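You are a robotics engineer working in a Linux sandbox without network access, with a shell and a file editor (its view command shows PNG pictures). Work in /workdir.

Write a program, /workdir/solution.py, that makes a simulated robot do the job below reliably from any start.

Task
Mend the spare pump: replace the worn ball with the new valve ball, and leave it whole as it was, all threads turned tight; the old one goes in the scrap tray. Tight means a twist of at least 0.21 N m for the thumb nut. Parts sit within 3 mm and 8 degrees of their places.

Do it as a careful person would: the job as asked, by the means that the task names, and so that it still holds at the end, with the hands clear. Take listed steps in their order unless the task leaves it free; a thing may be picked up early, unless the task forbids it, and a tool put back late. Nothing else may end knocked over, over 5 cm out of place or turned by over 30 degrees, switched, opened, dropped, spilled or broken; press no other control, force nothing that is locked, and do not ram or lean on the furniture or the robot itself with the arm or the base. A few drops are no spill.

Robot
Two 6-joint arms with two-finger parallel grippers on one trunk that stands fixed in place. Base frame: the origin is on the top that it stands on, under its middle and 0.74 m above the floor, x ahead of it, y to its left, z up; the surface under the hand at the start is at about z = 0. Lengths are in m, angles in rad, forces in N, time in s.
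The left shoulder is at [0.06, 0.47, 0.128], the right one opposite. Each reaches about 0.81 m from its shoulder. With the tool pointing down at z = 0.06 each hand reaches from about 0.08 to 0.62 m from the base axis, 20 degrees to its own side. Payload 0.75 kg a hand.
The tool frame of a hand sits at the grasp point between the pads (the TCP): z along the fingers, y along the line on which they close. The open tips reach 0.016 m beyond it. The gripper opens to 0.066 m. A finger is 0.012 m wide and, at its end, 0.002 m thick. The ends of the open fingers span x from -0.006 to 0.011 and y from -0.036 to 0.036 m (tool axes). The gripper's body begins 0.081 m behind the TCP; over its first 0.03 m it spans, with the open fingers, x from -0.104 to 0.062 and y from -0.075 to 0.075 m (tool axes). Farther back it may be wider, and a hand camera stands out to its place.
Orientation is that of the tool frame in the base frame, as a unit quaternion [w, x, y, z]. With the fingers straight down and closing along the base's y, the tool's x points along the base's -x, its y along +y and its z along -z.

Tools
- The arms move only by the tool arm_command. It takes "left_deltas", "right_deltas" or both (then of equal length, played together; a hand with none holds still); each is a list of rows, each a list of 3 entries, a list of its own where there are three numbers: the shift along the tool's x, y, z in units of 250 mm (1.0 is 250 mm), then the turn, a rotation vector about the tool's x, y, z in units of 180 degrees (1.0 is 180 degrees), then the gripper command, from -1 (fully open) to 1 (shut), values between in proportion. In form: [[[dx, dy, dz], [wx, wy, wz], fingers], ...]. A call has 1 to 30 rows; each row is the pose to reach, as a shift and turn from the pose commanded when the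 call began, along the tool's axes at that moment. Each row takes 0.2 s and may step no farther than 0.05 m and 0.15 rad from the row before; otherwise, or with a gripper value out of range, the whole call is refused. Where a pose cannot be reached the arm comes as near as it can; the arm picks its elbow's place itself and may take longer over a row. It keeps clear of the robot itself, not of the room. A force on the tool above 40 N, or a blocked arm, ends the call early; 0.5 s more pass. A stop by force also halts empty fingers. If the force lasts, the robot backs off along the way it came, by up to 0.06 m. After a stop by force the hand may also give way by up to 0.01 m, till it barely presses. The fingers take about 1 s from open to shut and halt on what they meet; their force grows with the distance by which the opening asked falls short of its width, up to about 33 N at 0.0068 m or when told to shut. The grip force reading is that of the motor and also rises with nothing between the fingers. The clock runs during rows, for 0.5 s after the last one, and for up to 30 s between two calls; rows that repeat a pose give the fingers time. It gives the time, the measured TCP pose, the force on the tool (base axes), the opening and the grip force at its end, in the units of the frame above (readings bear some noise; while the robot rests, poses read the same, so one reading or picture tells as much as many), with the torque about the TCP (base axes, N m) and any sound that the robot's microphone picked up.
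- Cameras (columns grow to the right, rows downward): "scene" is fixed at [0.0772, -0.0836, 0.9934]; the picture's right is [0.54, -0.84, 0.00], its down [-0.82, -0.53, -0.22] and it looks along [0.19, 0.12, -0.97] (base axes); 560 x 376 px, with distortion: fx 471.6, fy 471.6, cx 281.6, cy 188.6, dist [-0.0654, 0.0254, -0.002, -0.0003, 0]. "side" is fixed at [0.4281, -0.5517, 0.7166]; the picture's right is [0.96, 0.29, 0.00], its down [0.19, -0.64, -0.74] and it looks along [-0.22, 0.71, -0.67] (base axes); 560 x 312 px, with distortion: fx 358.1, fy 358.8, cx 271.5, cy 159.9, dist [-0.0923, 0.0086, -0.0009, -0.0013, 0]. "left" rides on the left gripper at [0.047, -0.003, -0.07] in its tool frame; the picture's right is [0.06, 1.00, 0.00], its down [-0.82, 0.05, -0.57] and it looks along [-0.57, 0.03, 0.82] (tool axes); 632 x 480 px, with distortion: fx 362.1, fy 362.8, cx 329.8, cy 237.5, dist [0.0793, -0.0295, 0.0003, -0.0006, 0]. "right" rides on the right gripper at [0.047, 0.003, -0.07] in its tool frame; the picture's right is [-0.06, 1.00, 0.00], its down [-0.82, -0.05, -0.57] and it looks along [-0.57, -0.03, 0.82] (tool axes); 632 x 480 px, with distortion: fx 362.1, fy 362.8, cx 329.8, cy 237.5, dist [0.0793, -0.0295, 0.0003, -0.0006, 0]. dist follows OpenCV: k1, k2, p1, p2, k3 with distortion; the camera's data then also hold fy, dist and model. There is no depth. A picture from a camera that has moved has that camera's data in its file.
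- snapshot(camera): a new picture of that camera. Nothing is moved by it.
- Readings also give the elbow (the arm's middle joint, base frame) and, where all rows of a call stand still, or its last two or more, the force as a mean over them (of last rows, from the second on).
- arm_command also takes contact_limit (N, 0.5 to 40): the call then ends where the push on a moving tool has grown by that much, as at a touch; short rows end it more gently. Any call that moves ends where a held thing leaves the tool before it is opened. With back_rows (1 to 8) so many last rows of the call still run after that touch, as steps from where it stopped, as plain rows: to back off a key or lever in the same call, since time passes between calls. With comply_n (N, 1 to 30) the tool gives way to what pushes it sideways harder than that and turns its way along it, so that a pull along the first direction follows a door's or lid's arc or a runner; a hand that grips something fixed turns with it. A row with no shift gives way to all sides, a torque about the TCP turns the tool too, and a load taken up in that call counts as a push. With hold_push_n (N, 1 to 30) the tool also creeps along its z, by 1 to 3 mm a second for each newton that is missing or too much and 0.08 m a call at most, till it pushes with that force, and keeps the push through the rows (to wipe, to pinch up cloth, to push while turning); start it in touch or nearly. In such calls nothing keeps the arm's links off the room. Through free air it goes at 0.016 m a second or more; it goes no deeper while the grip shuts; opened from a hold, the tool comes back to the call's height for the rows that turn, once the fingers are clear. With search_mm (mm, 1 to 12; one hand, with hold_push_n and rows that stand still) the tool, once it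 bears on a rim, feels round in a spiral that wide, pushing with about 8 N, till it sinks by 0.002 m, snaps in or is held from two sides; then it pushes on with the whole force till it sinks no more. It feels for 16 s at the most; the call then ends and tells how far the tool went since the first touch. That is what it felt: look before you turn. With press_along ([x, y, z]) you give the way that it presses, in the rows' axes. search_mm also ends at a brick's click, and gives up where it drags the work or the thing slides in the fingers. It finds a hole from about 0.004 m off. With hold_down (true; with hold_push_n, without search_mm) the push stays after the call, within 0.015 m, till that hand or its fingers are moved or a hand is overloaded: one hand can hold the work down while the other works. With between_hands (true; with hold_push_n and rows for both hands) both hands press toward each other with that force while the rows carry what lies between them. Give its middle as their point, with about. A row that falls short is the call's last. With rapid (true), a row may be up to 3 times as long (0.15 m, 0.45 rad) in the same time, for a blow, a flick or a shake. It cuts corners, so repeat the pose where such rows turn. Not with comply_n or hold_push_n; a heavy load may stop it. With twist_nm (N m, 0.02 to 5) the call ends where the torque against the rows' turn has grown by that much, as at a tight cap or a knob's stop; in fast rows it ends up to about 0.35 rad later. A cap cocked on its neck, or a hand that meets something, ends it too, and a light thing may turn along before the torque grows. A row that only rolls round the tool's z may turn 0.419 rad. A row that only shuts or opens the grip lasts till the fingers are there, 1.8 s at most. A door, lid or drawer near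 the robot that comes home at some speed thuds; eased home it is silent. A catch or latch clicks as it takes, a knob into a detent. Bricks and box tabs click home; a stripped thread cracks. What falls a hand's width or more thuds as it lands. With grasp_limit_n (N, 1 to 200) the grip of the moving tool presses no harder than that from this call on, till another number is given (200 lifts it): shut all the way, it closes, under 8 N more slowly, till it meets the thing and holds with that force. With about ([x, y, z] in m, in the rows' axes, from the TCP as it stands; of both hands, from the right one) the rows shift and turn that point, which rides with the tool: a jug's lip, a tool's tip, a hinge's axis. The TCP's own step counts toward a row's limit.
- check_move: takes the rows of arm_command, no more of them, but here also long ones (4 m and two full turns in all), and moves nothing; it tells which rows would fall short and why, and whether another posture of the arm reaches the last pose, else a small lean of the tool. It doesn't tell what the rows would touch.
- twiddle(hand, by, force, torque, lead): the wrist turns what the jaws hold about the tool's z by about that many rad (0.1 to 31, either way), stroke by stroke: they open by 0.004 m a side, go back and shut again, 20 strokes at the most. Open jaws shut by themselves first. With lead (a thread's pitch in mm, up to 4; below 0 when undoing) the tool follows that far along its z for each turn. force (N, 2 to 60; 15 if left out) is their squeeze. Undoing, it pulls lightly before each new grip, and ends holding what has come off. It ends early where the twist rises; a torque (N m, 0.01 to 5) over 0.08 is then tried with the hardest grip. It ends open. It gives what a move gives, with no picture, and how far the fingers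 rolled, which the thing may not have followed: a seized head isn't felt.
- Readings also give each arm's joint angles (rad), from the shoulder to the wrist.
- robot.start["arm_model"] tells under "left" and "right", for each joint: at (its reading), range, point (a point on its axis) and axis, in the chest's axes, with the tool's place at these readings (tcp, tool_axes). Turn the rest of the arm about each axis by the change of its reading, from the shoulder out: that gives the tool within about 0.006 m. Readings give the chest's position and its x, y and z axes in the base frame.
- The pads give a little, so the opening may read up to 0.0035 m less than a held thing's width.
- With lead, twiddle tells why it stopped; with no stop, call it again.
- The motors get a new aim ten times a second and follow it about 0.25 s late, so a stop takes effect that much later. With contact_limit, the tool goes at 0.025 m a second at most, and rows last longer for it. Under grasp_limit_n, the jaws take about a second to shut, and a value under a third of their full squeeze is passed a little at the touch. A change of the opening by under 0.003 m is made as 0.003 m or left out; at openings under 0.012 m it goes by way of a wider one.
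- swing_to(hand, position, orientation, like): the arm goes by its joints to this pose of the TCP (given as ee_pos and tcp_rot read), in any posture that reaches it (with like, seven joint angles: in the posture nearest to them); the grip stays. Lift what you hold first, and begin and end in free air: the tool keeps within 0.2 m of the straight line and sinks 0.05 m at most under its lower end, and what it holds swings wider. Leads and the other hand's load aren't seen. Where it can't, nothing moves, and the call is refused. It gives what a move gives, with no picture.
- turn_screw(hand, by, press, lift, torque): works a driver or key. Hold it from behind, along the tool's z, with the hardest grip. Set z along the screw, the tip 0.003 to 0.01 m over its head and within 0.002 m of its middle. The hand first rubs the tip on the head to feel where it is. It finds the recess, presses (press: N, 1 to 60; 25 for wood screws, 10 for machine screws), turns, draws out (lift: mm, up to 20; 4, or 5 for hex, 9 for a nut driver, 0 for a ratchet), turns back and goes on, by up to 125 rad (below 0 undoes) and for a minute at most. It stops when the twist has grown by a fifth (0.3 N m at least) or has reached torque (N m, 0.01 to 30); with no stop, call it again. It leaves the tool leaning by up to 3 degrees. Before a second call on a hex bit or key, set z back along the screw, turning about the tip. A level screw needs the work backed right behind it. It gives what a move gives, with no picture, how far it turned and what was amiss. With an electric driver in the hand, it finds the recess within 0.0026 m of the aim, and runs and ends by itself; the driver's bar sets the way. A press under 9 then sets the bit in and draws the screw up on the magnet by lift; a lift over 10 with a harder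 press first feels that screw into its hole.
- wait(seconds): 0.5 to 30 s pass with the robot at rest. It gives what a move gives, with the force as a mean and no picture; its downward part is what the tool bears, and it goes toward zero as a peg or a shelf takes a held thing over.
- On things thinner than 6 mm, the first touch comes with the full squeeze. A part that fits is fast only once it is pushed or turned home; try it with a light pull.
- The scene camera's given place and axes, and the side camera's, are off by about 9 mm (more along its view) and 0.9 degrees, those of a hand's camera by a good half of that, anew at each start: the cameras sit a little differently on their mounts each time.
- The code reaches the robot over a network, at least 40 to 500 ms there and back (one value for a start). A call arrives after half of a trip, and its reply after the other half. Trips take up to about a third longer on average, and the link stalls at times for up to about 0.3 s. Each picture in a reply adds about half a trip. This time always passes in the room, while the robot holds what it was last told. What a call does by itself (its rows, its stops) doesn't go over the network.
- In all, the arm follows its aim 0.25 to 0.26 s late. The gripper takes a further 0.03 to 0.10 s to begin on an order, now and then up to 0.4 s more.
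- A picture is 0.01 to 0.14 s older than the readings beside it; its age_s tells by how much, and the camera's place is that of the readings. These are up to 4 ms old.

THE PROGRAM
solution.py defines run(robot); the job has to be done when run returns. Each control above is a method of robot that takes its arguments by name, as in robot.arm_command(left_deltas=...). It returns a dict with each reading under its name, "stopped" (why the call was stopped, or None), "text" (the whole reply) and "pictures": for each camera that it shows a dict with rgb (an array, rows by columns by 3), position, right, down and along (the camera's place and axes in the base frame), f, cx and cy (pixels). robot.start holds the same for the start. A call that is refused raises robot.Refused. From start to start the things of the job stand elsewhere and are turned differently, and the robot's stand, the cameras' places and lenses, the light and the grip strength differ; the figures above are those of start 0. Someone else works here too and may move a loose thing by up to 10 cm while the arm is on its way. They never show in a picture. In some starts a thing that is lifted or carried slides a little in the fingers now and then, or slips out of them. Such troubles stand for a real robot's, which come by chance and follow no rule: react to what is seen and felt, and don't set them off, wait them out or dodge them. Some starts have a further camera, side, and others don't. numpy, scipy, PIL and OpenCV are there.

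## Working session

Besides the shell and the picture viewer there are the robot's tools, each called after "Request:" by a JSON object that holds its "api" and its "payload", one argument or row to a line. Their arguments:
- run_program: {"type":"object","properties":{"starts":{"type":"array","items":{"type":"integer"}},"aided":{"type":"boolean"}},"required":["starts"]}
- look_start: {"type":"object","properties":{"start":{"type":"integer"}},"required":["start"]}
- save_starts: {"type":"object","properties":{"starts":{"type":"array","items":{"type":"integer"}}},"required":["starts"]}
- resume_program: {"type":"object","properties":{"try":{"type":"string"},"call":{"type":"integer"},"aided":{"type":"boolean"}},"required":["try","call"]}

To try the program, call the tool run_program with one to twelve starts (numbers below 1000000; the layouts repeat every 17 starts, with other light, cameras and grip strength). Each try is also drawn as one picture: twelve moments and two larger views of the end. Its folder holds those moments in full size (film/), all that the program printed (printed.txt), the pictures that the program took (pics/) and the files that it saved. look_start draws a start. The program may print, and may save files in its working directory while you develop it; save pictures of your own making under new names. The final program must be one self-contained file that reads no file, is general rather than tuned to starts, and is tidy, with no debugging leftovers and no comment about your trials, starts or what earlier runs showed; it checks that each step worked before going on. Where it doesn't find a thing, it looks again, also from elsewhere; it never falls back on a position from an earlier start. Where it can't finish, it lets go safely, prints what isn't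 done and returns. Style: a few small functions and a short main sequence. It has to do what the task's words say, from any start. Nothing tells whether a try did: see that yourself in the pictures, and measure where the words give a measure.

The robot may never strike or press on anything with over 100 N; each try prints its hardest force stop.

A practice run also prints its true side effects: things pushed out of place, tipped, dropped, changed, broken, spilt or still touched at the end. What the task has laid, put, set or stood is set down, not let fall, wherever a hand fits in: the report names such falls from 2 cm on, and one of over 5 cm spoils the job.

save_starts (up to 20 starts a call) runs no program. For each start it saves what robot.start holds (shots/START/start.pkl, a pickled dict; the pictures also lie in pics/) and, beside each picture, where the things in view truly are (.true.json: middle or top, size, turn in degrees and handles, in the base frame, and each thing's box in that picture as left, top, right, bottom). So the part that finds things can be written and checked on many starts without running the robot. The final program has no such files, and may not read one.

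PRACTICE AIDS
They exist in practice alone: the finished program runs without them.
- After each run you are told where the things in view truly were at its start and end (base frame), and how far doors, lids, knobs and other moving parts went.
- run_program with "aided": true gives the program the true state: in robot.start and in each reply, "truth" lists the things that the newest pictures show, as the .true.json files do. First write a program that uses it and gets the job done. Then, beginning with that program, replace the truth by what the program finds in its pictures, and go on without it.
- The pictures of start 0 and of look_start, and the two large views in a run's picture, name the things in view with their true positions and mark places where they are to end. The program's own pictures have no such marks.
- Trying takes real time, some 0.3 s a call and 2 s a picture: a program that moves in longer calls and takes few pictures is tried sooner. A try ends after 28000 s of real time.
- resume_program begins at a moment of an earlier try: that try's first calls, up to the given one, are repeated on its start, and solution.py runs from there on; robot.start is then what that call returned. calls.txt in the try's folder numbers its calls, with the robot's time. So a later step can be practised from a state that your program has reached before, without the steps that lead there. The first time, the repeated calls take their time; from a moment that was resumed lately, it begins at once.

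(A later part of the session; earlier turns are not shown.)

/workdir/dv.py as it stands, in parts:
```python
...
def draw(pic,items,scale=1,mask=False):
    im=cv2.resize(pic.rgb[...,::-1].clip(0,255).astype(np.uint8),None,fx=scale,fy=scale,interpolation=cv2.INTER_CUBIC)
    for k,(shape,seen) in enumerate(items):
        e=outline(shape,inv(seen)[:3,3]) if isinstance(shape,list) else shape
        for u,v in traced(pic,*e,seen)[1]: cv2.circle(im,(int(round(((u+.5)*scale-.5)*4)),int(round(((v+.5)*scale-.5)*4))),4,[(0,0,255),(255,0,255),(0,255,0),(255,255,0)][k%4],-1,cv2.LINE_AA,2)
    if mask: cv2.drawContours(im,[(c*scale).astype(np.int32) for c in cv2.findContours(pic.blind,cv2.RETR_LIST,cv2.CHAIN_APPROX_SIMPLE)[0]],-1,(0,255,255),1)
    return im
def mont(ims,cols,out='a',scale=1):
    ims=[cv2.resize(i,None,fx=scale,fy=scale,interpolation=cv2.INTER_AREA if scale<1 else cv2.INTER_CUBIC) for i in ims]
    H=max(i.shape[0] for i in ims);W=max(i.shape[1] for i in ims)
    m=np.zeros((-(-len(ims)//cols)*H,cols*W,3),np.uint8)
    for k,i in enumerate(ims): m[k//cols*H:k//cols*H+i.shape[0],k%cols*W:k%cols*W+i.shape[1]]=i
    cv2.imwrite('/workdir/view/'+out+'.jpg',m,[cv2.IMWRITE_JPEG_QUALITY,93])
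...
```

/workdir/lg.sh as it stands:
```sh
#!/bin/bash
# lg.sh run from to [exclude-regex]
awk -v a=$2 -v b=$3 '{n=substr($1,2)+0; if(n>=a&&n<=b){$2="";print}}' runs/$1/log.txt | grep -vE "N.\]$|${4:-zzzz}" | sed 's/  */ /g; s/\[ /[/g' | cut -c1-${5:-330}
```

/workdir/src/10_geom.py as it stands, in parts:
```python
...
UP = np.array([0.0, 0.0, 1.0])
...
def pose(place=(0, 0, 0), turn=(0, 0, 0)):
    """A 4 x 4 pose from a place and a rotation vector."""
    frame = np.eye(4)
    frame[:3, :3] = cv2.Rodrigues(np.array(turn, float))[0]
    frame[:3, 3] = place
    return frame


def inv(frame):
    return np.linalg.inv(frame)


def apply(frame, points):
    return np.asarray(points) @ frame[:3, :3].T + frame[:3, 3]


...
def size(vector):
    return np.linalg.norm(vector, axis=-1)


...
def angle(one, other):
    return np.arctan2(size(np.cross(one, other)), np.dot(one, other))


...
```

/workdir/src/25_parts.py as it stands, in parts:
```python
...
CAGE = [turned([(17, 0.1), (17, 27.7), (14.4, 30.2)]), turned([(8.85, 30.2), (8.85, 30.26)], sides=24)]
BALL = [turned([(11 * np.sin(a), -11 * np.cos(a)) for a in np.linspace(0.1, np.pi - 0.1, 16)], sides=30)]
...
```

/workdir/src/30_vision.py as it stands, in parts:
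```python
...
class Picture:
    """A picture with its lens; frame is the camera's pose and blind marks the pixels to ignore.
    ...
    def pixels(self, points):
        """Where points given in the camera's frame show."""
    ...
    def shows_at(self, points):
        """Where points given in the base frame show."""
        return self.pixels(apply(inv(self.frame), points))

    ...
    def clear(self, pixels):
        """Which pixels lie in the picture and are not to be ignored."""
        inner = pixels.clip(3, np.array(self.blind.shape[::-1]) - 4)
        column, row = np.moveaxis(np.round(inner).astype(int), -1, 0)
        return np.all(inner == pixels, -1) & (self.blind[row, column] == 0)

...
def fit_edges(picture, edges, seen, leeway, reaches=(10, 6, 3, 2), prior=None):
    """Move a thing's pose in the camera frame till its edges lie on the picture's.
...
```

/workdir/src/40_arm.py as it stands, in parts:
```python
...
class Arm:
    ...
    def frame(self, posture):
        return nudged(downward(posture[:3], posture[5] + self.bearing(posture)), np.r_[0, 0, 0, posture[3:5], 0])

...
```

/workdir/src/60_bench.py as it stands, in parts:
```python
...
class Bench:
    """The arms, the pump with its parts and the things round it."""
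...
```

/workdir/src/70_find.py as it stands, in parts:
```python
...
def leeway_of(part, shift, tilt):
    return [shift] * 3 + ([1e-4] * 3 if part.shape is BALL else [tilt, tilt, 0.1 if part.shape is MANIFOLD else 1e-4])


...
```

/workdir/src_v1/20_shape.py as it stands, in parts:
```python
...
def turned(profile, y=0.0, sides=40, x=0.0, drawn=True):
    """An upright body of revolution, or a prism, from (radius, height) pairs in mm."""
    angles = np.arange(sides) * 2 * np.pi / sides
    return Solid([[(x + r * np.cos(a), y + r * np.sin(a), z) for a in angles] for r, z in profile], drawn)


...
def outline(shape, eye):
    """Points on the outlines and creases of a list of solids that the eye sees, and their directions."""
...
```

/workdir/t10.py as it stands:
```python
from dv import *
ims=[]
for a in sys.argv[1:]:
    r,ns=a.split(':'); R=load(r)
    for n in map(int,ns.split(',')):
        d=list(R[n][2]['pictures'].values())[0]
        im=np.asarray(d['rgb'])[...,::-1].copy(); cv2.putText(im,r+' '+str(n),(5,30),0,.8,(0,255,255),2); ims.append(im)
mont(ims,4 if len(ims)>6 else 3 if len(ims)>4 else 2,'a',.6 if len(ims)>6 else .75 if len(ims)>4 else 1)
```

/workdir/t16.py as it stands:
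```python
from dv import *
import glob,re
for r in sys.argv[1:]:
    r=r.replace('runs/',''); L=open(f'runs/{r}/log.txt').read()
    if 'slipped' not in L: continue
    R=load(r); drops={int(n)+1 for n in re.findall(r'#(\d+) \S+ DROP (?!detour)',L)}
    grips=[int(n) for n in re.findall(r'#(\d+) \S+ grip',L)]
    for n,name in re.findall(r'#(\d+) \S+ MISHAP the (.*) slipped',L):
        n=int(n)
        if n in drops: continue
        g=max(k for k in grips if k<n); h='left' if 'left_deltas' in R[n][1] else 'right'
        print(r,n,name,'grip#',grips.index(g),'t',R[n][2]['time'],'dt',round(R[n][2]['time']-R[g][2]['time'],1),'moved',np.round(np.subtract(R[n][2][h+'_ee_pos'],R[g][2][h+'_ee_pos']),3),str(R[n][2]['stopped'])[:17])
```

```bash
cd /workdir && cat > cs.py <<'E'
from dv import *
def say(*a): pass
def cmp(*a): pass
def cases(kind=None,pat='*'):
    for f in sorted(glob.glob(f'cache/{pat}.pkl')):
        for c in pickle.load(open(f,'rb')):
            if kind in(None,c['kind']): yield c
class FakeArm:
    load=None
    def __init__(s,*a): pass
def restore(c):
    global Arm
    Arm=FakeArm
    import dv; dv.Arm=FakeArm
    b=Bench(None)
    for p,s in zip(b.parts,c['parts']): p.__dict__.update(copy.deepcopy(s))
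    b.__dict__.update(c['things'])
    pic=Picture(c['data'],c['cast']); pic.frame=c['frame']; pic.blind=(np.unpackbits(c['blind'])[:pic.blind.size].reshape(pic.blind.shape)*255).astype(np.uint8)
    return b,pic,b.parts[c['part']]
def truth(c,b,part):
    """true middle (bench frame), tilt; of the same-kind thing that is not a known twin"""
    c0=[t for t in c['truth0'] if t['name']=='manifold'][0]['centre']; c0=np.array([c0[0],c0[1],0])
    T=[(apply(b.pump,np.array(t['centre'])-c0),t['tilt'],t['name']) for t in c['truth'] if 'centre' in t and part.name.split()[-1]==t['name'].split()[-1]]
    for o in b.parts:
        if o is not part and o.shape is part.shape and not o.lost: T=[t for t in T if size((t[0]-o.frame[:3,3])[:2])>0.015]
    if part.shape is BALL: T=[t for t in T if ('worn' in t[2])==('worn' in part.name) and ('new' in t[2])==('new' in part.name)]
    return T[0] if T else None
def middle(part,frame): return apply(frame,UP*np.mean([f(np.vstack([s.corners for s in part.shape])[:,2]) for f in(min,max)]))
E
cat > t21.py <<'E'
from cs import *
for c in cases('rec'):
    b,pic,part=restore(c); t=truth(c,b,part); r=c['result']
    vis=t is not None and pic.clear(pic.shows_at(t[0][None]))[0]
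    if t is None and r is None: continue
    print(c['run'][-3:],c['n'],part.name,'true',None if t is None else ((apply(inv(b.pump),t[0])*1000).round(),t[1],bool(vis)),'got',None if r is None else ((apply(inv(b.pump),middle(part,r))*1000).round(),round(np.degrees(angle(r[:3,2],UP)))))
E
python3 t21.py | sed 's/array//g; s/  */ /g'
```

```text
106 380 left nut true (([190., 125., 12.]), 180, True) got (([187., 125., 12.]), 178)
111 487 right nut true (([-125., -268., 12.]), 180, True) got (([-119., -268., 10.]), 179)
111 526 right nut true (([ 170., -127., 13.]), 68, True) got (([ 171., -125., 12.]), 70)
117 165 manifold true (([ 1., -1., 122.]), 0, True) got None
117 167 manifold true (([ 1., -1., 122.]), 0, True) got None
117 169 manifold true (([ 1., -1., 122.]), 0, True) got None
117 171 manifold true (([ 1., -1., 122.]), 0, True) got None
117 174 manifold true (([ 1., -1., 122.]), 0, True) got None
117 176 manifold true (([ 1., -1., 122.]), 0, True) got None
117 179 manifold true (([ 1., -1., 122.]), 0, False) got None
117 181 manifold true (([ 1., -1., 122.]), 0, False) got None
117 184 manifold true (([ 1., -1., 122.]), 0, False) got None
117 187 manifold true (([ 1., -1., 122.]), 0, False) got None
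117 189 manifold true (([ 1., -1., 122.]), 0, True) got None
117 198 manifold true (([ 1., -1., 122.]), 0, True) got None
117 200 manifold true (([ 1., -1., 122.]), 0, True) got None
117 202 manifold true (([ 1., -1., 122.]), 0, True) got None
117 204 manifold true (([ 1., -1., 122.]), 0, True) got None
117 207 manifold true (([ 1., -1., 122.]), 0, True) got None
117 209 manifold true (([ 1., -1., 122.]), 0, True) got None
117 212 manifold true (([ 1., -1., 122.]), 0, False) got None
117 214 manifold true (([ 1., -1., 122.]), 0, False) got None
117 217 manifold true (([ 1., -1., 122.]), 0, False) got None
117 220 manifold true (([ 1., -1., 122.]), 0, False) got None
117 222 manifold true (([ 1., -1., 122.]), 0, True) got None
106 135 right nut true (([ -40., -260., 12.]), 180, False) got (([-18., -11., 14.]), 90)
106 144 right nut true (([ -40., -260., 12.]), 180, True) got (([ -38., -263., 9.]), 179)
106 182 right nut true (([-140., -192., 12.]), 69, True) got (([-138., -192., 11.]), 70)
106 331 new ball true None got (([158., 32., 6.]), 0)
106 424 manifold true (([121., 422., 34.]), 0, True) got (([113., 420., 36.]), 1)
106 591 right nut true (([-105., -342., 12.]), 180, True) got (([-104., -348., 11.]), 179)
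106 610 right nut true (([ 31., -357., 13.]), 68, True) got (([ 33., -368., 11.]), 70)
106 628 right nut true (([-104., -185., 13.]), 68, True) got (([-103., -189., 10.]), 69)
117 64 left nut true (([-97., 195., 18.]), 90, False) got (([-38., -14., 14.]), 80)
117 68 left nut true (([-97., 195., 18.]), 90, False) got None
117 70 left nut true (([-97., 195., 18.]), 90, False) got (([-33., 1., 14.]), 87)
117 74 left nut true (([-97., 195., 18.]), 90, False) got (([-101., 200., 15.]), 66)
117 85 left nut true (([-97., 195., 18.]), 90, False) got None
117 88 left nut true (([-97., 195., 18.]), 90, True) got (([-95., 193., 14.]), 90)
117 222 right nut true (([ -11., -288., 14.]), 90, False) got (([-34., 7., 11.]), 94)
117 229 right nut true (([ -11., -288., 14.]), 90, False) got None
117 231 right nut true (([ -11., -288., 14.]), 90, False) got None
117 235 right nut true (([ -11., -288., 14.]), 90, True) got (([ -10., -285., 13.]), 88)
117 248 right nut true (([ -11., -288., 14.]), 90, True) got (([ -9., -285., 14.]), 86)
117 263 right nut true (([ -11., -288., 14.]), 90, True) got (([ -7., -290., 13.]), 65)
117 269 right nut true (([ -11., -288., 14.]), 90, False) got (([-15., 16., 19.]), 74)
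117 275 right nut true (([ -11., -288., 14.]), 90, False) got None
117 279 right nut true (([ -11., -288., 14.]), 90, False) got None
117 282 right nut true (([ -11., -288., 14.]), 90, False) got None
117 284 right nut true (([ -11., -288., 14.]), 90, False) got None
117 286 right nut true (([ -11., -288., 14.]), 90, False) got None
117 289 right nut true (([ -11., -288., 14.]), 90, False) got None
117 291 right nut true (([ -11., -288., 14.]), 90, True) got (([ -7., -295., 13.]), 84)
117 300 right nut true (([ -11., -288., 14.]), 90, True) got (([ -11., -291., 12.]), 89)
117 339 right nut true (([ 2., -203., 13.]), 68, True) got (([ 4., -205., 10.]), 70)
117 361 right nut true (([ -74., -223., 12.]), 0, True) got (([ -71., -226., 12.]), 4)
117 411 manifold true (([ -1., 1., 122.]), 0, True) got (([ 0., 3., 121.]), 0)
117 433 manifold true (([ -1., -1., 122.]), 0, True) got (([ 1., 0., 121.]), 0)
117 527 worn ball true (([177., 265., 11.]), 51, True) got (([173., 262., 10.]), 0)
117 577 new ball true None got (([134., 111., 6.]), 0)
117 665 manifold true (([ 174., -417., 34.]), 0, False) got None
117 667 manifold true (([ 174., -417., 34.]), 0, True) got (([ 179., -421., 37.]), 0)
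118 236 worn ball true (([ 0., -45., 108.]), 16, True) got (([ -1., -47., 106.]), 0)
118 288 new ball true None got (([ 85., -109., 6.]), 0)
118 342 cage true (([ 71., -17., 15.]), 180, True) got (([ 76., -18., 12.]), 178)
118 374 cage true (([145., -61., 17.]), 90, True) got (([147., -61., 13.]), 88)
118 513 left nut true (([-135., 299., 12.]), 180, True) got (([-130., 299., 10.]), 177)
118 534 left nut true (([-141., 296., 12.]), 180, True) got (([-139., 297., 11.]), 178)
118 565 left nut true (([-141., 205., 13.]), 68, True) got (([-135., 201., 11.]), 68)
118 704 right nut true (([-151., -174., 14.]), 90, True) got (([-150., -176., 12.]), 90)
121 67 left nut true (([ 29., 172., 12.]), 180, True) got (([ 27., 172., 11.]), 178)
121 101 left nut true (([ 16., 161., 12.]), 180, True) got (([ 16., 161., 10.]), 179)
121 105 left nut true (([ 16., 161., 12.]), 180, True) got (([ 15., 159., 10.]), 179)
121 133 left nut true (([ 2., 145., 12.]), 180, True) got (([ 1., 145., 10.]), 179)
121 157 left nut true (([ 2., 145., 12.]), 180, True) got (([ 2., 144., 9.]), 179)
121 174 left nut true (([ 2., 145., 12.]), 180, True) got (([ 2., 144., 8.]), 179)
121 204 left nut true (([106., 196., 12.]), 69, True) got (([106., 196., 11.]), 70)
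121 358 cage true (([ -1., -46., 111.]), 0, False) got (([ 14., -34., 15.]), 91)
126 67 left nut true (([-175., 267., 13.]), 68, False) got None
126 69 left nut true (([-175., 267., 13.]), 68, True) got (([-174., 267., 11.]), 67)
126 156 right nut true (([ -833., -1666., -727.]), 68, False) got None
126 158 right nut true (([ -833., -1666., -727.]), 68, False) got (([-37., -20., 1.]), 79)
126 181 right nut true (([ -833., -1666., -727.]), 68, False) got None
126 184 right nut true (([ -833., -1666., -727.]), 68, False) got (([-29., -19., 22.]), 69)
126 251 right nut true (([ -833., -1666., -727.]), 68, False) got (([-35., -3., 17.]), 89)
126 265 right nut true (([ -833., -1666., -727.]), 68, False) got None
126 268 right nut true (([ -833., -1666., -727.]), 68, False) got None
126 271 right nut true (([ -833., -1666., -727.]), 68, False) got (([-29., 4., 17.]), 70)
126 280 right nut true (([ -833., -1666., -727.]), 68, False) got (([-35., 5., 18.]), 91)
126 289 right nut true (([ -833., -1666., -727.]), 68, False) got (([-40., 2., 9.]), 87)
126 295 right nut true (([ -833., -1666., -727.]), 68, False) got (([-21., 14., 9.]), 95)
126 324 right nut true (([ -833., -1666., -727.]), 68, False) got (([-39., -5., 10.]), 66)
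127 67 left nut true (([200., 339., 12.]), 180, False) got None
127 69 left nut true (([200., 339., 12.]), 180, True) got (([204., 341., 11.]), 178)
127 108 left nut true (([ 89., 372., 13.]), 68, True) got (([ 94., 377., 12.]), 69)
127 222 manifold true (([ -1., -1., 122.]), 0, True) got (([ 1., 0., 121.]), 0)
127 287 cage true (([ -1., -46., 111.]), 0, True) got (([ -2., -47., 107.]), 179)
127 319 cage true (([-155., -196., 17.]), 90, True) got (([-161., -195., 15.]), 92)
127 348 cage true (([-141., -107., 15.]), 180, True) got (([-143., -107., 12.]), 179)
127 381 cage true (([-142., -211., 17.]), 90, True) got (([-147., -210., 13.]), 90)
127 434 worn ball true (([ 40., 235., 15.]), 159, True) got (([ 49., 238., 14.]), 0)
127 491 cage true (([ -63., -123., 17.]), 90, True) got None
127 493 cage true (([ -63., -123., 17.]), 90, True) got (([-113., 63., 8.]), 88)
127 503 cage true (([ -63., -123., 17.]), 90, False) got (([-235., -58., 10.]), 89)
127 511 cage true (([ -63., -123., 17.]), 90, False) got (([-623., -42., 27.]), 91)
127 519 cage true (([ -63., -123., 17.]), 90, False) got (([-37., 61., 102.]), 94)
127 523 cage true (([ -63., -123., 17.]), 90, True) got (([-272., -34., 3.]), 177)
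127 531 cage true (([ -63., -123., 17.]), 90, True) got (([ 59., -233., 32.]), 87)
127 537 cage true (([ -63., -123., 17.]), 90, False) got None
127 541 cage true (([ -63., -123., 17.]), 90, True) got (([ -62., -123., 16.]), 88)
127 782 right nut true (([ -43., -258., 13.]), 68, True) got (([ -49., -256., 11.]), 69)
127 814 right nut true (([-130., -192., 13.]), 68, True) got (([-133., -191., 10.]), 69)
128 131 right nut true (([ -6., -153., 12.]), 0, True) got (([ -5., -150., 14.]), 7)
128 190 manifold true (([ 76., 163., 46.]), 25, True) got None
128 192 manifold true (([ 76., 163., 46.]), 25, True) got None
128 194 manifold true (([ 76., 163., 46.]), 25, True) got None
128 196 manifold true (([ 76., 163., 46.]), 25, True) got None
128 198 manifold true (([ 76., 163., 46.]), 25, False) got None
128 200 manifold true (([ 76., 163., 46.]), 25, False) got None
128 202 manifold true (([ 76., 163., 46.]), 25, True) got None
128 205 manifold true (([ 76., 163., 46.]), 25, True) got None
128 207 manifold true (([ 76., 163., 46.]), 25, False) got None
128 209 manifold true (([ 76., 163., 46.]), 25, False) got None
128 211 manifold true (([ 76., 163., 46.]), 25, False) got None
128 213 manifold true (([ 76., 163., 46.]), 25, False) got None
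128 216 manifold true (([ 76., 163., 46.]), 25, False) got None
128 219 manifold true (([ 76., 163., 46.]), 25, True) got None
128 222 manifold true (([ 76., 163., 46.]), 25, False) got None
128 225 manifold true (([ 76., 163., 46.]), 25, False) got None
128 227 manifold true (([ 76., 163., 46.]), 25, False) got None
128 229 manifold true (([ 76., 163., 46.]), 25, False) got None
128 231 manifold true (([ 76., 163., 46.]), 25, False) got None
128 235 manifold true (([ 76., 163., 46.]), 25, False) got None
128 237 manifold true (([ 76., 163., 46.]), 25, False) got None
128 239 manifold true (([ 76., 163., 46.]), 25, False) got None
128 241 manifold true (([ 76., 163., 46.]), 25, True) got None
128 243 manifold true (([ 76., 163., 46.]), 25, True) got None
128 245 manifold true (([ 76., 163., 46.]), 25, False) got None
128 247 manifold true (([ 76., 163., 46.]), 25, False) got None
128 250 manifold true (([ 76., 163., 46.]), 25, False) got None
128 253 manifold true (([ 76., 163., 46.]), 25, False) got None
128 255 manifold true (([ 76., 163., 46.]), 25, False) got None
128 257 manifold true (([ 76., 163., 46.]), 25, False) got None
128 259 manifold true (([ 76., 163., 46.]), 25, False) got None
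128 261 manifold true (([ 76., 163., 46.]), 25, False) got None
128 263 manifold true (([ 76., 163., 46.]), 25, False) got None
128 265 manifold true (([ 76., 163., 46.]), 25, False) got None
129 133 right nut true (([ -51., -199., 13.]), 68, False) got None
129 135 right nut true (([ -51., -199., 13.]), 68, True) got (([ -50., -201., 10.]), 69)
129 252 worn ball true (([-52., 130., 11.]), 170, True) got (([-52., 134., 11.]), 0)
129 302 new ball true None got (([ 159., -127., 7.]), 0)
129 357 cage true (([ -80., -284., 15.]), 0, False) got (([ 81., -190., 14.]), 88)
129 363 cage true (([ -80., -284., 15.]), 0, True) got (([ -82., -285., 10.]), 178)
129 398 cage true (([ -58., -205., 17.]), 90, True) got (([ -59., -207., 15.]), 91)
129 432 cage true (([ 143., -107., 15.]), 180, True) got (([ 143., -108., 13.]), 179)
129 464 cage true (([ -66., -211., 17.]), 90, True) got (([ -67., -216., 6.]), 95)
129 478 cage true (([ -66., -211., 17.]), 90, True) got (([-474., -599., 29.]), 86)
130 173 manifold true (([ 77., -46., 38.]), 4, True) got (([ 71., -46., 38.]), 4)
130 228 cage true (([ 140., -318., 17.]), 90, False) got None
130 231 cage true (([ 140., -318., 17.]), 90, True) got None
130 233 cage true (([ 140., -318., 17.]), 90, True) got None
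130 236 cage true (([ 140., -318., 17.]), 90, False) got None
130 238 cage true (([ 140., -318., 17.]), 90, False) got None
130 240 cage true (([ 140., -318., 17.]), 90, True) got (([ 135., -319., 14.]), 92)
130 269 cage true (([150., -98., 17.]), 90, True) got (([ 147., -100., 16.]), 89)
130 328 worn ball true (([ 1., -45., 108.]), 19, True) got (([ 3., -47., 102.]), 0)
130 383 new ball true None got (([-112., -124., 7.]), 0)
130 436 cage true (([ 6., -284., 15.]), 180, True) got (([ -1., -280., 12.]), 179)
130 493 cage true (([-148., -174., 17.]), 90, True) got (([-151., -174., 14.]), 89)
130 526 cage true (([-122., -76., 17.]), 90, True) got (([-122., -75., 12.]), 94)
130 579 cage true (([-146., -176., 15.]), 180, True) got (([-149., -176., 12.]), 178)
130 614 cage true (([-145., -84., 17.]), 90, True) got (([-145., -80., 12.]), 97)
130 678 cage true (([-142., -102., 15.]), 180, True) got (([-141., -100., 12.]), 179)
130 710 cage true (([-126., -185., 17.]), 90, True) got (([-127., -181., 9.]), 176)
130 714 cage true (([-126., -185., 17.]), 90, True) got (([-127., -184., 13.]), 88)
131 67 left nut true (([-71., 305., 13.]), 68, False) got None
131 69 left nut true (([-71., 305., 13.]), 68, False) got (([-32., -8., 18.]), 89)
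131 91 left nut true (([-71., 305., 13.]), 68, True) got (([-67., 293., 13.]), 64)
```

```bash
cd /workdir && python3 t10.py 015_start128:188,190,192,194 2>&1 | tail -2; ./lg.sh 015_start128 178 192 fit 200; python3 t16.py runs/01[0-5]*
```

```text
#178 lift 1.2,-1.1,-5.6 -0.5,-0.3,0.1 l z158.5 lag -3,2,-8 f -1,3,-6 tq 0.04 w 29.5
#179 lift 0.9,-1.1,-12.6 -0.7,-0.3,0.2 l z165.5 lag -3,2,-8 f -1,4,-5 tq -0.01 w 29.5
#180 lift 0.0,-0.5,-18.2 -0.7,-0.3,0.2 l z171.1 lag -3,2,-10 f -1,5,-5 tq 0.02 w 29.5
#181 lift -0.3,0.2,-26.3 -0.7,-0.4,0.3 l z179.2 lag -3,2,-8 f -2,3,-4 tq 0.01 w 29.5
#182 lift -0.3,-1.2,-31.0 -1.2,-0.4,0.3 l z183.9 lag -2,3,-11 f -1,3,-4 tq 0.01 w 29.5
#183 lift -0.8,0.5,-40.6 -0.8,-0.4,0.2 l z193.5 lag -2,2,-8 f -2,4,-4 tq 0.01 w 29.5
#184 hold -0.3,-0.2,-1.5 0.2,-0.1,-0.7 [0.0047 0.0029 -1. -0.0003 -0.0001 0.0634]
#184 free manifold [('left', array([0.335, 0.315]), 0, np.float64(0.005))]
#184 plan manifold left 3.2 [0. 0. 29.]
#185 arm_command ['heard: thud']
#185 DROP manifold [0.294 0.25 0.189]
#186 MISHAP the manifold slipped out of the fingers
#187 free manifold [('left', array([0.335, 0.315]), 0, np.float64(0.005))]
#190 recognised manifold 0.68
#190 found manifold NOT SEEN
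#192 recognised manifold 0.68
#192 found manifold NOT SEEN
013_start106 375 left nut grip# 10 t 516.3 dt 2.2 moved [ 0.    -0.     0.131] stopped in row 5 
013_start111 482 right nut grip# 11 t 670.8 dt 2.3 moved [-0.003 -0.002  0.149] stopped in row 5 
014_start117 160 manifold grip# 4 t 238.4 dt 5.4 moved [-0.     0.001  0.034] stopped in row 1 
014_start126 380 left nut grip# 10 t 463.3 dt 2.2 moved [ 0.001 -0.001  0.188] stopped in row 7 
015_start106 604 right nut grip# 16 t 886.0 dt 2.6 moved [0.003 0.01  0.182] stopped in row 6 
015_start106 622 right nut grip# 17 t 921.0 dt 5.3 moved [-0.062  0.122  0.063] stopped in row 20
015_start117 354 right nut grip# 6 t 635.0 dt 11.9 moved [-0.07  -0.026  0.038] stopped in row 6 
015_start117 428 manifold grip# 9 t 741.4 dt 4.6 moved [-0.     0.001  0.025] stopped in row 1 
015_start118 527 left nut grip# 16 t 830.3 dt 2.7 moved [-0.    -0.024  0.143] stopped in row 5 
015_start126 62 left nut grip# 1 t 99.8 dt 5.1 moved [-0.012  0.002  0.085] stopped in row 5 
```

```bash
cd /workdir && python3 t10.py 015_start128:187,190,192,194 2>&1 | tail -2
```

```text
      ~~~~~~~~~~~~~~~~~~~~~~~~~~~~~~~~~~^^^
IndexError: list index out of range
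```

```bash
cd /workdir && sed -n 186,196p runs/015_start128/calls.txt | cut -c1-100; python3 t10.py 015_start128:190,192,194,196 2>&1 | tail -2
```

```text
186 263.6 s arm_command
187 265.1 s arm_command
188 265.2 s snapshot
189 269.4 s arm_command
190 269.4 s snapshot
191 272.6 s arm_command
192 272.7 s snapshot
193 276.5 s arm_command
194 276.6 s snapshot
195 279.6 s arm_command
196 279.6 s snapshot
```

View /workdir/view/a.jpg

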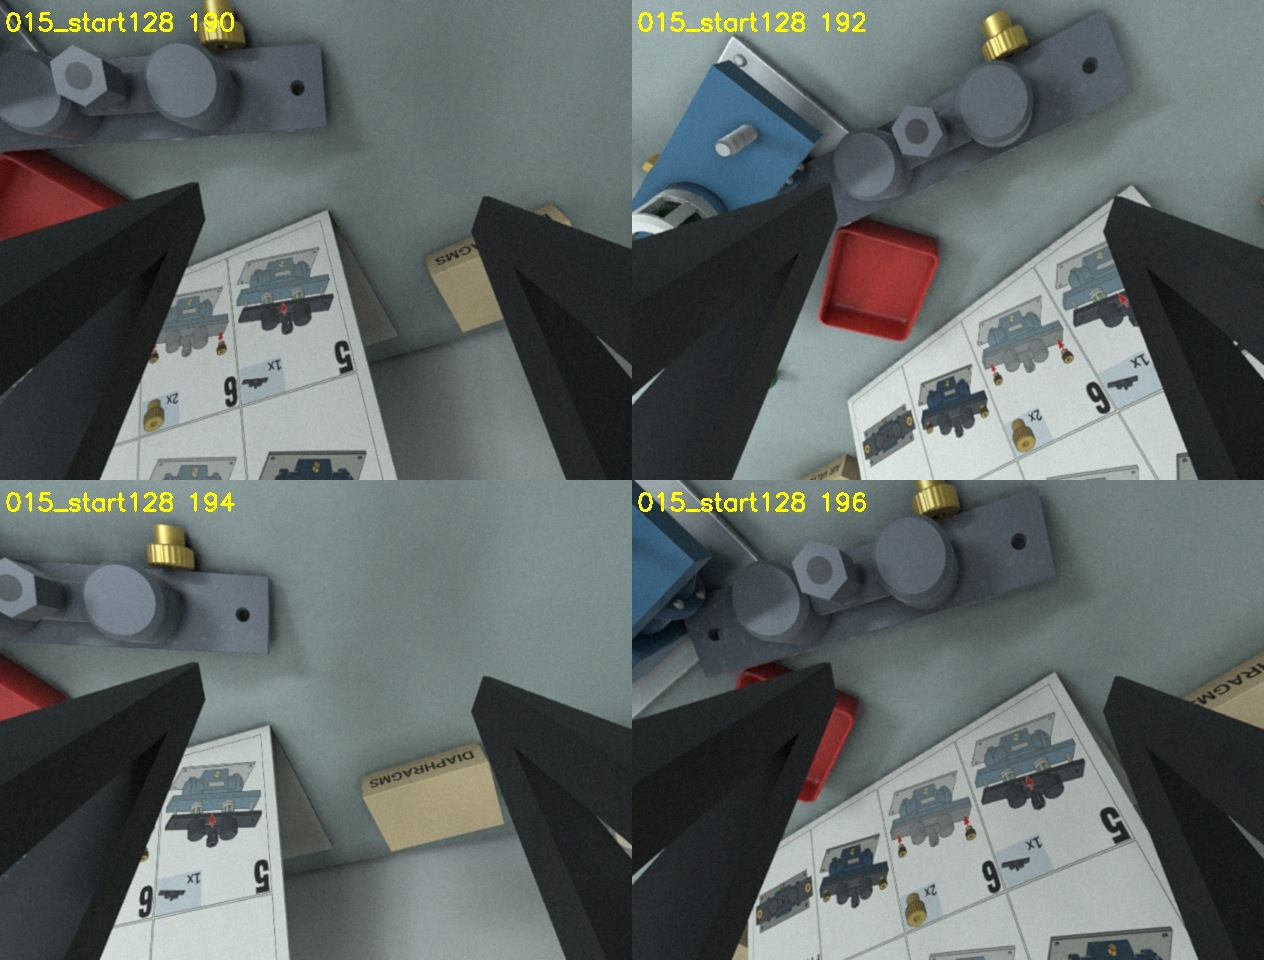

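```bash
cd /workdir && cat > t22.py <<'E'
from cs import *
OLD=CAGE
NEW=[turned([(17, 26.5), (17, 27.7), (14.4, 30.2)]), turned([(8.85, 30.2), (8.85, 30.26)], sides=24),
     turned([(17, 0.1), (17, 8.3)]), turned([(14.3, 0.04), (14.3, 0.1)]), turned([(16.4, 4), (16.4, 27)])]
flip=pose(UP*.01515,(0,np.pi,0))@pose(-UP*.01515)
ims=[];rows=[]
for c in cases('spot','015*'):
    if c['part'] not in(2,3) or c['result'] is None: continue
    b,pic,part=restore(c); t=truth(c,b,part); r=c['result']; out=[]; fs=[]
    lee=leeway_of(part,*((.003,.015) if part.fitted else (.01,.12)))
    for sh in(OLD,NEW):
        for f in(r,r@flip):
            seen,s=fit_edges(pic,lambda e:outline(sh,e),inv(pic.frame)@f,lee,(14,10,6,4,3,2)); out.append(s); fs.append(seen)
    rows.append((part.fitted,round(size(fs[0][:3,3]),2),*out))
    if not part.fitted and size(fs[0][:3,3])>.135:
        print(c['run'][-3:],c['n'],t and t[1],round(np.degrees(angle(r[:3,2],UP))),np.round(out,2))
        k=2+int(out[3]>out[2]); im=draw(pic,[(NEW,fs[k])],1.5); u,v=(pic.pixels(apply(fs[k],UP*.015))*1.5).astype(int).clip(115); ims.append(im[v-115:v+115,u-115:u+115])
rows=np.array(rows)
for name,m in(('fitted',rows[:,0]==1),('loose',rows[:,0]==0)):
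    q=rows[m]; print(name,len(q),'old',np.percentile(q[:,2:4].max(1),[0,10,50]).round(2),np.percentile(q[:,2:4].min(1),[50,90,100]).round(2),'new',np.percentile(q[:,4:].max(1),[0,10,50]).round(2),np.percentile(q[:,4:].min(1),[50,90,100]).round(2))
mont(ims[:30],6)
E
python3 t22.py
```

```text
106 276 0 1 [0.83 0.83 0.81 0.6 ]
106 369 0 1 [0.89 0.92 0.8  0.64]
106 371 0 1 [0.9  0.99 0.8  0.58]
117 503 0 1 [0.89 0.89 0.87 0.61]
117 611 0 0 [0.95 1.   0.92 0.63]
118 328 0 1 [0.93 0.89 0.92 0.62]
118 330 0 0 [0.89 0.88 0.88 0.64]
118 345 180 170 [0.8  0.66 0.51 0.6 ]
118 376 90 90 [0.89 0.61 0.87 0.62]
118 399 0 1 [0.9  1.   0.89 0.65]
118 405 0 1 [0.94 0.97 0.93 0.68]
118 407 0 1 [0.96 0.97 0.91 0.57]
121 361 0 91 [0.68 0.72 0.65 0.65]
121 363 0 93 [0.65 0.71 0.66 0.66]
127 321 90 95 [0.61 0.76 0.63 0.72]
127 383 90 90 [0.85 0.44 0.85 0.56]
127 409 0 1 [0.9  0.79 0.87 0.47]
127 472 0 0 [0.92 0.92 0.87 0.65]
127 474 0 0 [0.89 0.92 0.83 0.57]
127 495 90 104 [0.57 0.28 0.42 0.44]
127 544 90 90 [0.83 0.83 0.83 0.68]
127 546 90 90 [0.86 0.84 0.82 0.74]
127 571 0 1 [0.88 0.96 0.87 0.64]
127 576 0 0 [0.85 0.96 0.82 0.63]
127 578 0 0 [0.86 0.96 0.78 0.58]
129 230 0 0 [0.93 0.95 0.92 0.68]
129 342 0 0 [0.92 0.97 0.9  0.66]
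129 344 0 0 [0.91 0.96 0.91 0.62]
129 401 90 84 [0.68 0.91 0.65 0.75]
129 468 90 102 [0.53 0.68 0.5  0.44]
129 470 90 108 [0.57 0.6  0.46 0.59]
130 242 90 87 [0.81 0.56 0.81 0.59]
130 272 90 90 [0.95 0.49 0.91 0.57]
130 301 0 1 [0.93 1.   0.92 0.73]
130 421 0 1 [0.9  0.96 0.92 0.53]
130 423 0 0 [0.89 0.97 0.86 0.6 ]
130 438 180 175 [0.81 0.55 0.68 0.48]
130 457 180 177 [0.76 0.55 0.77 0.41]
130 496 90 90 [0.88 0.78 0.91 0.53]
130 528 90 86 [0.69 0.94 0.51 0.75]
130 530 90 87 [0.64 0.89 0.59 0.7 ]
130 538 90 85 [0.69 0.93 0.54 0.8 ]
130 540 90 86 [0.58 0.93 0.47 0.69]
130 561 180 2 [0.62 0.91 0.58 0.83]
130 566 180 1 [0.68 0.99 0.67 0.9 ]
130 568 180 1 [0.74 1.   0.66 0.85]
130 583 180 177 [0.7  0.56 0.79 0.54]
130 616 90 94 [0.65 0.76 0.56 0.75]
130 642 180 1 [0.55 0.7  0.45 0.82]
130 646 180 0 [0.71 1.   0.72 0.84]
130 648 180 0 [0.69 1.   0.64 0.8 ]
130 717 90 90 [0.88 0.7  0.91 0.49]
130 741 0 2 [0.91 0.77 0.85 0.45]
130 745 0 1 [0.9  0.93 0.88 0.69]
130 747 0 0 [0.95 0.97 0.91 0.62]
fitted 33 old [0.92 0.97 1.  ] [0.91 0.96 0.97] new [0.79 0.8  0.86] [0.64 0.7  0.75]
loose 111 old [0.57 0.7  0.88] [0.68 0.9  0.96] new [0.4  0.63 0.82] [0.56 0.66 0.74]
```

View /workdir/view/a.jpg

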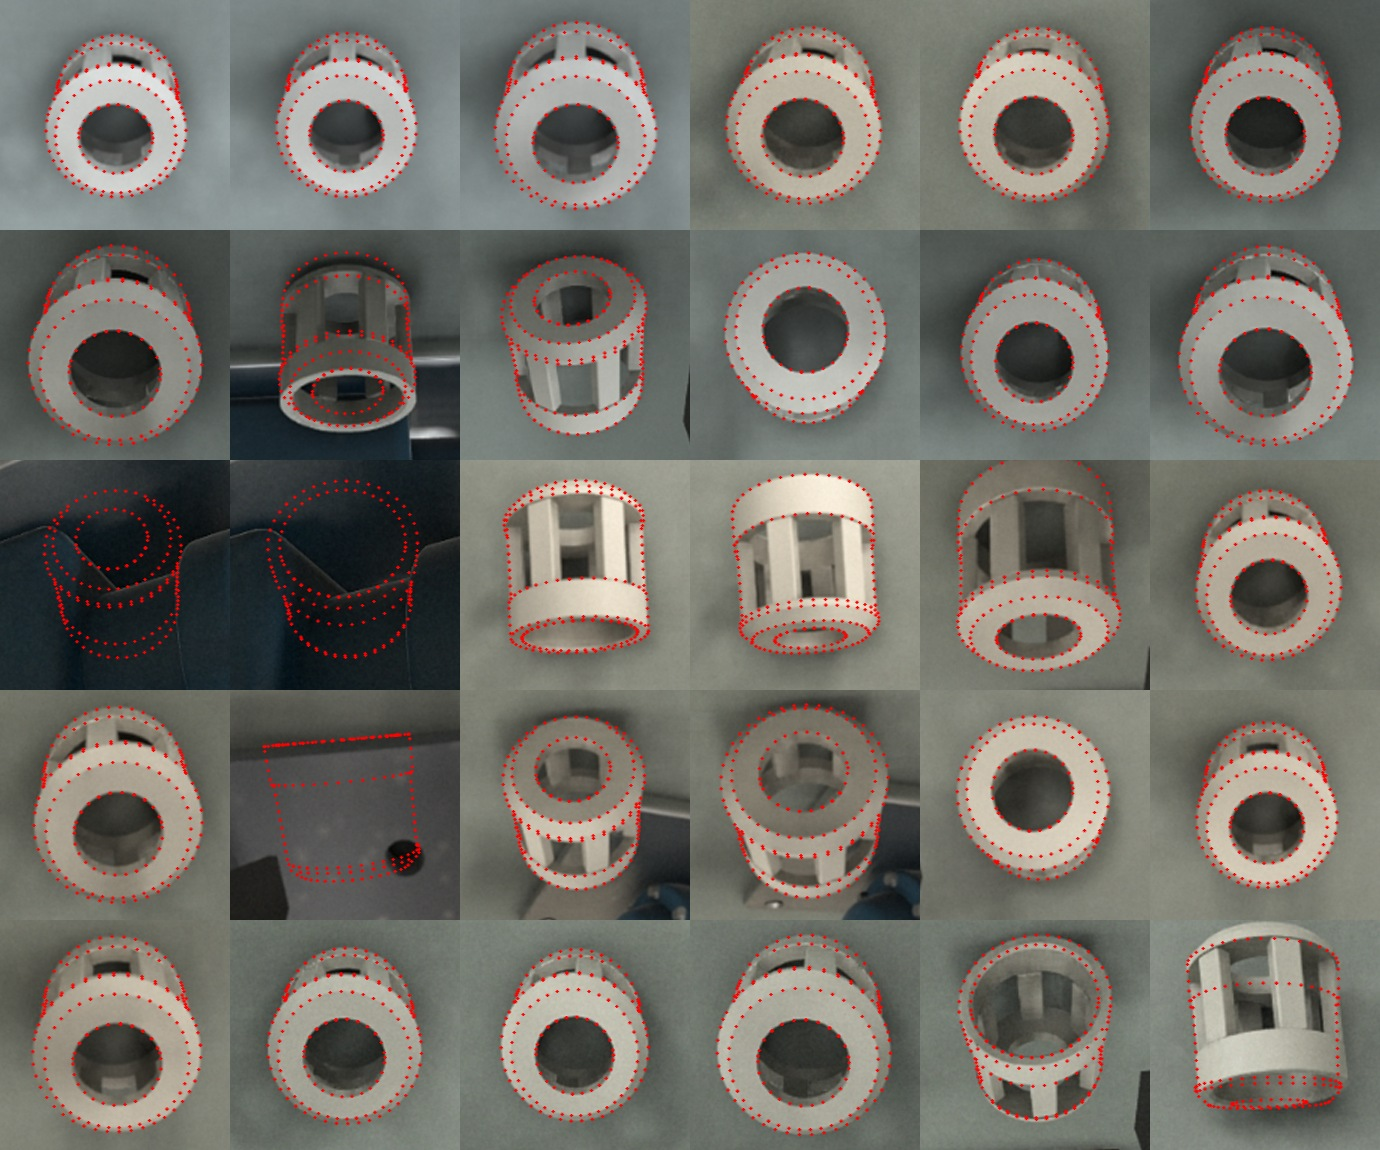

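```bash
cd /workdir && cat > t23.py <<'E'
from cs import *
def model(a,b,r,q): return [turned([(17, a), (17, 27.7), (14.4, 30.2)]), turned([(8.85, 30.2), (8.85, 30.26)], sides=24),
     turned([(17, 0.1), (17, b)]), turned([(r, 0.04), (r, 0.1)]), turned([(q, 4), (q, 27.5)])]
flip=pose(UP*.01515,(0,np.pi,0))@pose(-UP*.01515)
D=[];p=[26.5,8.3,14.3,16.4];sh=model(*p);med=[]
for c in cases('spot','015*'):
    med.append(np.median(c['data']['rgb']))
    if c['part'] not in(2,3) or c['result'] is None: continue
    b,pic,part=restore(c); r=c['result']
    seen,s=max([fit_edges(pic,lambda e:outline(sh,e),inv(pic.frame)@f,leeway_of(part,.01,.12),(14,10,6,4,3,2)) for f in(r,r@flip)],key=lambda f:f[1])
    if s>.72 and (size(seen[:3,3])<.135): D.append((pic,seen))
print(len(D),np.percentile(med,[0,2,10,50,90]))
def sc(p):
    sh=model(*p); return np.mean([fit_edges(pic,lambda e:outline(sh,e),seen,[.01]*3+[.1,.1,1e-4],(6,4,3,2))[1] for pic,seen in D])
for i,vals in enumerate([(25.5,26,26.5,27),(7.5,8,8.3,8.6,9),(13.4,13.7,14,14.3,14.7,15.1),(15.8,16.2,16.6,16.9)]):
    s=[sc(p[:i]+[v]+p[i+1:]) for v in vals]; print(vals,np.round(s,3)); p[i]=vals[int(np.argmax(s))]
E
python3 t23.py
```

```text
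50 [ 24.  40.  54.  98. 131.]
(25.5, 26, 26.5, 27) [0.807 0.832 0.826 0.812]
(7.5, 8, 8.3, 8.6, 9) [0.826 0.843 0.832 0.826 0.825]
(13.4, 13.7, 14, 14.3, 14.7, 15.1) [0.814 0.836 0.851 0.843 0.84  0.814]
(15.8, 16.2, 16.6, 16.9) [0.839 0.845 0.858 0.851]
```

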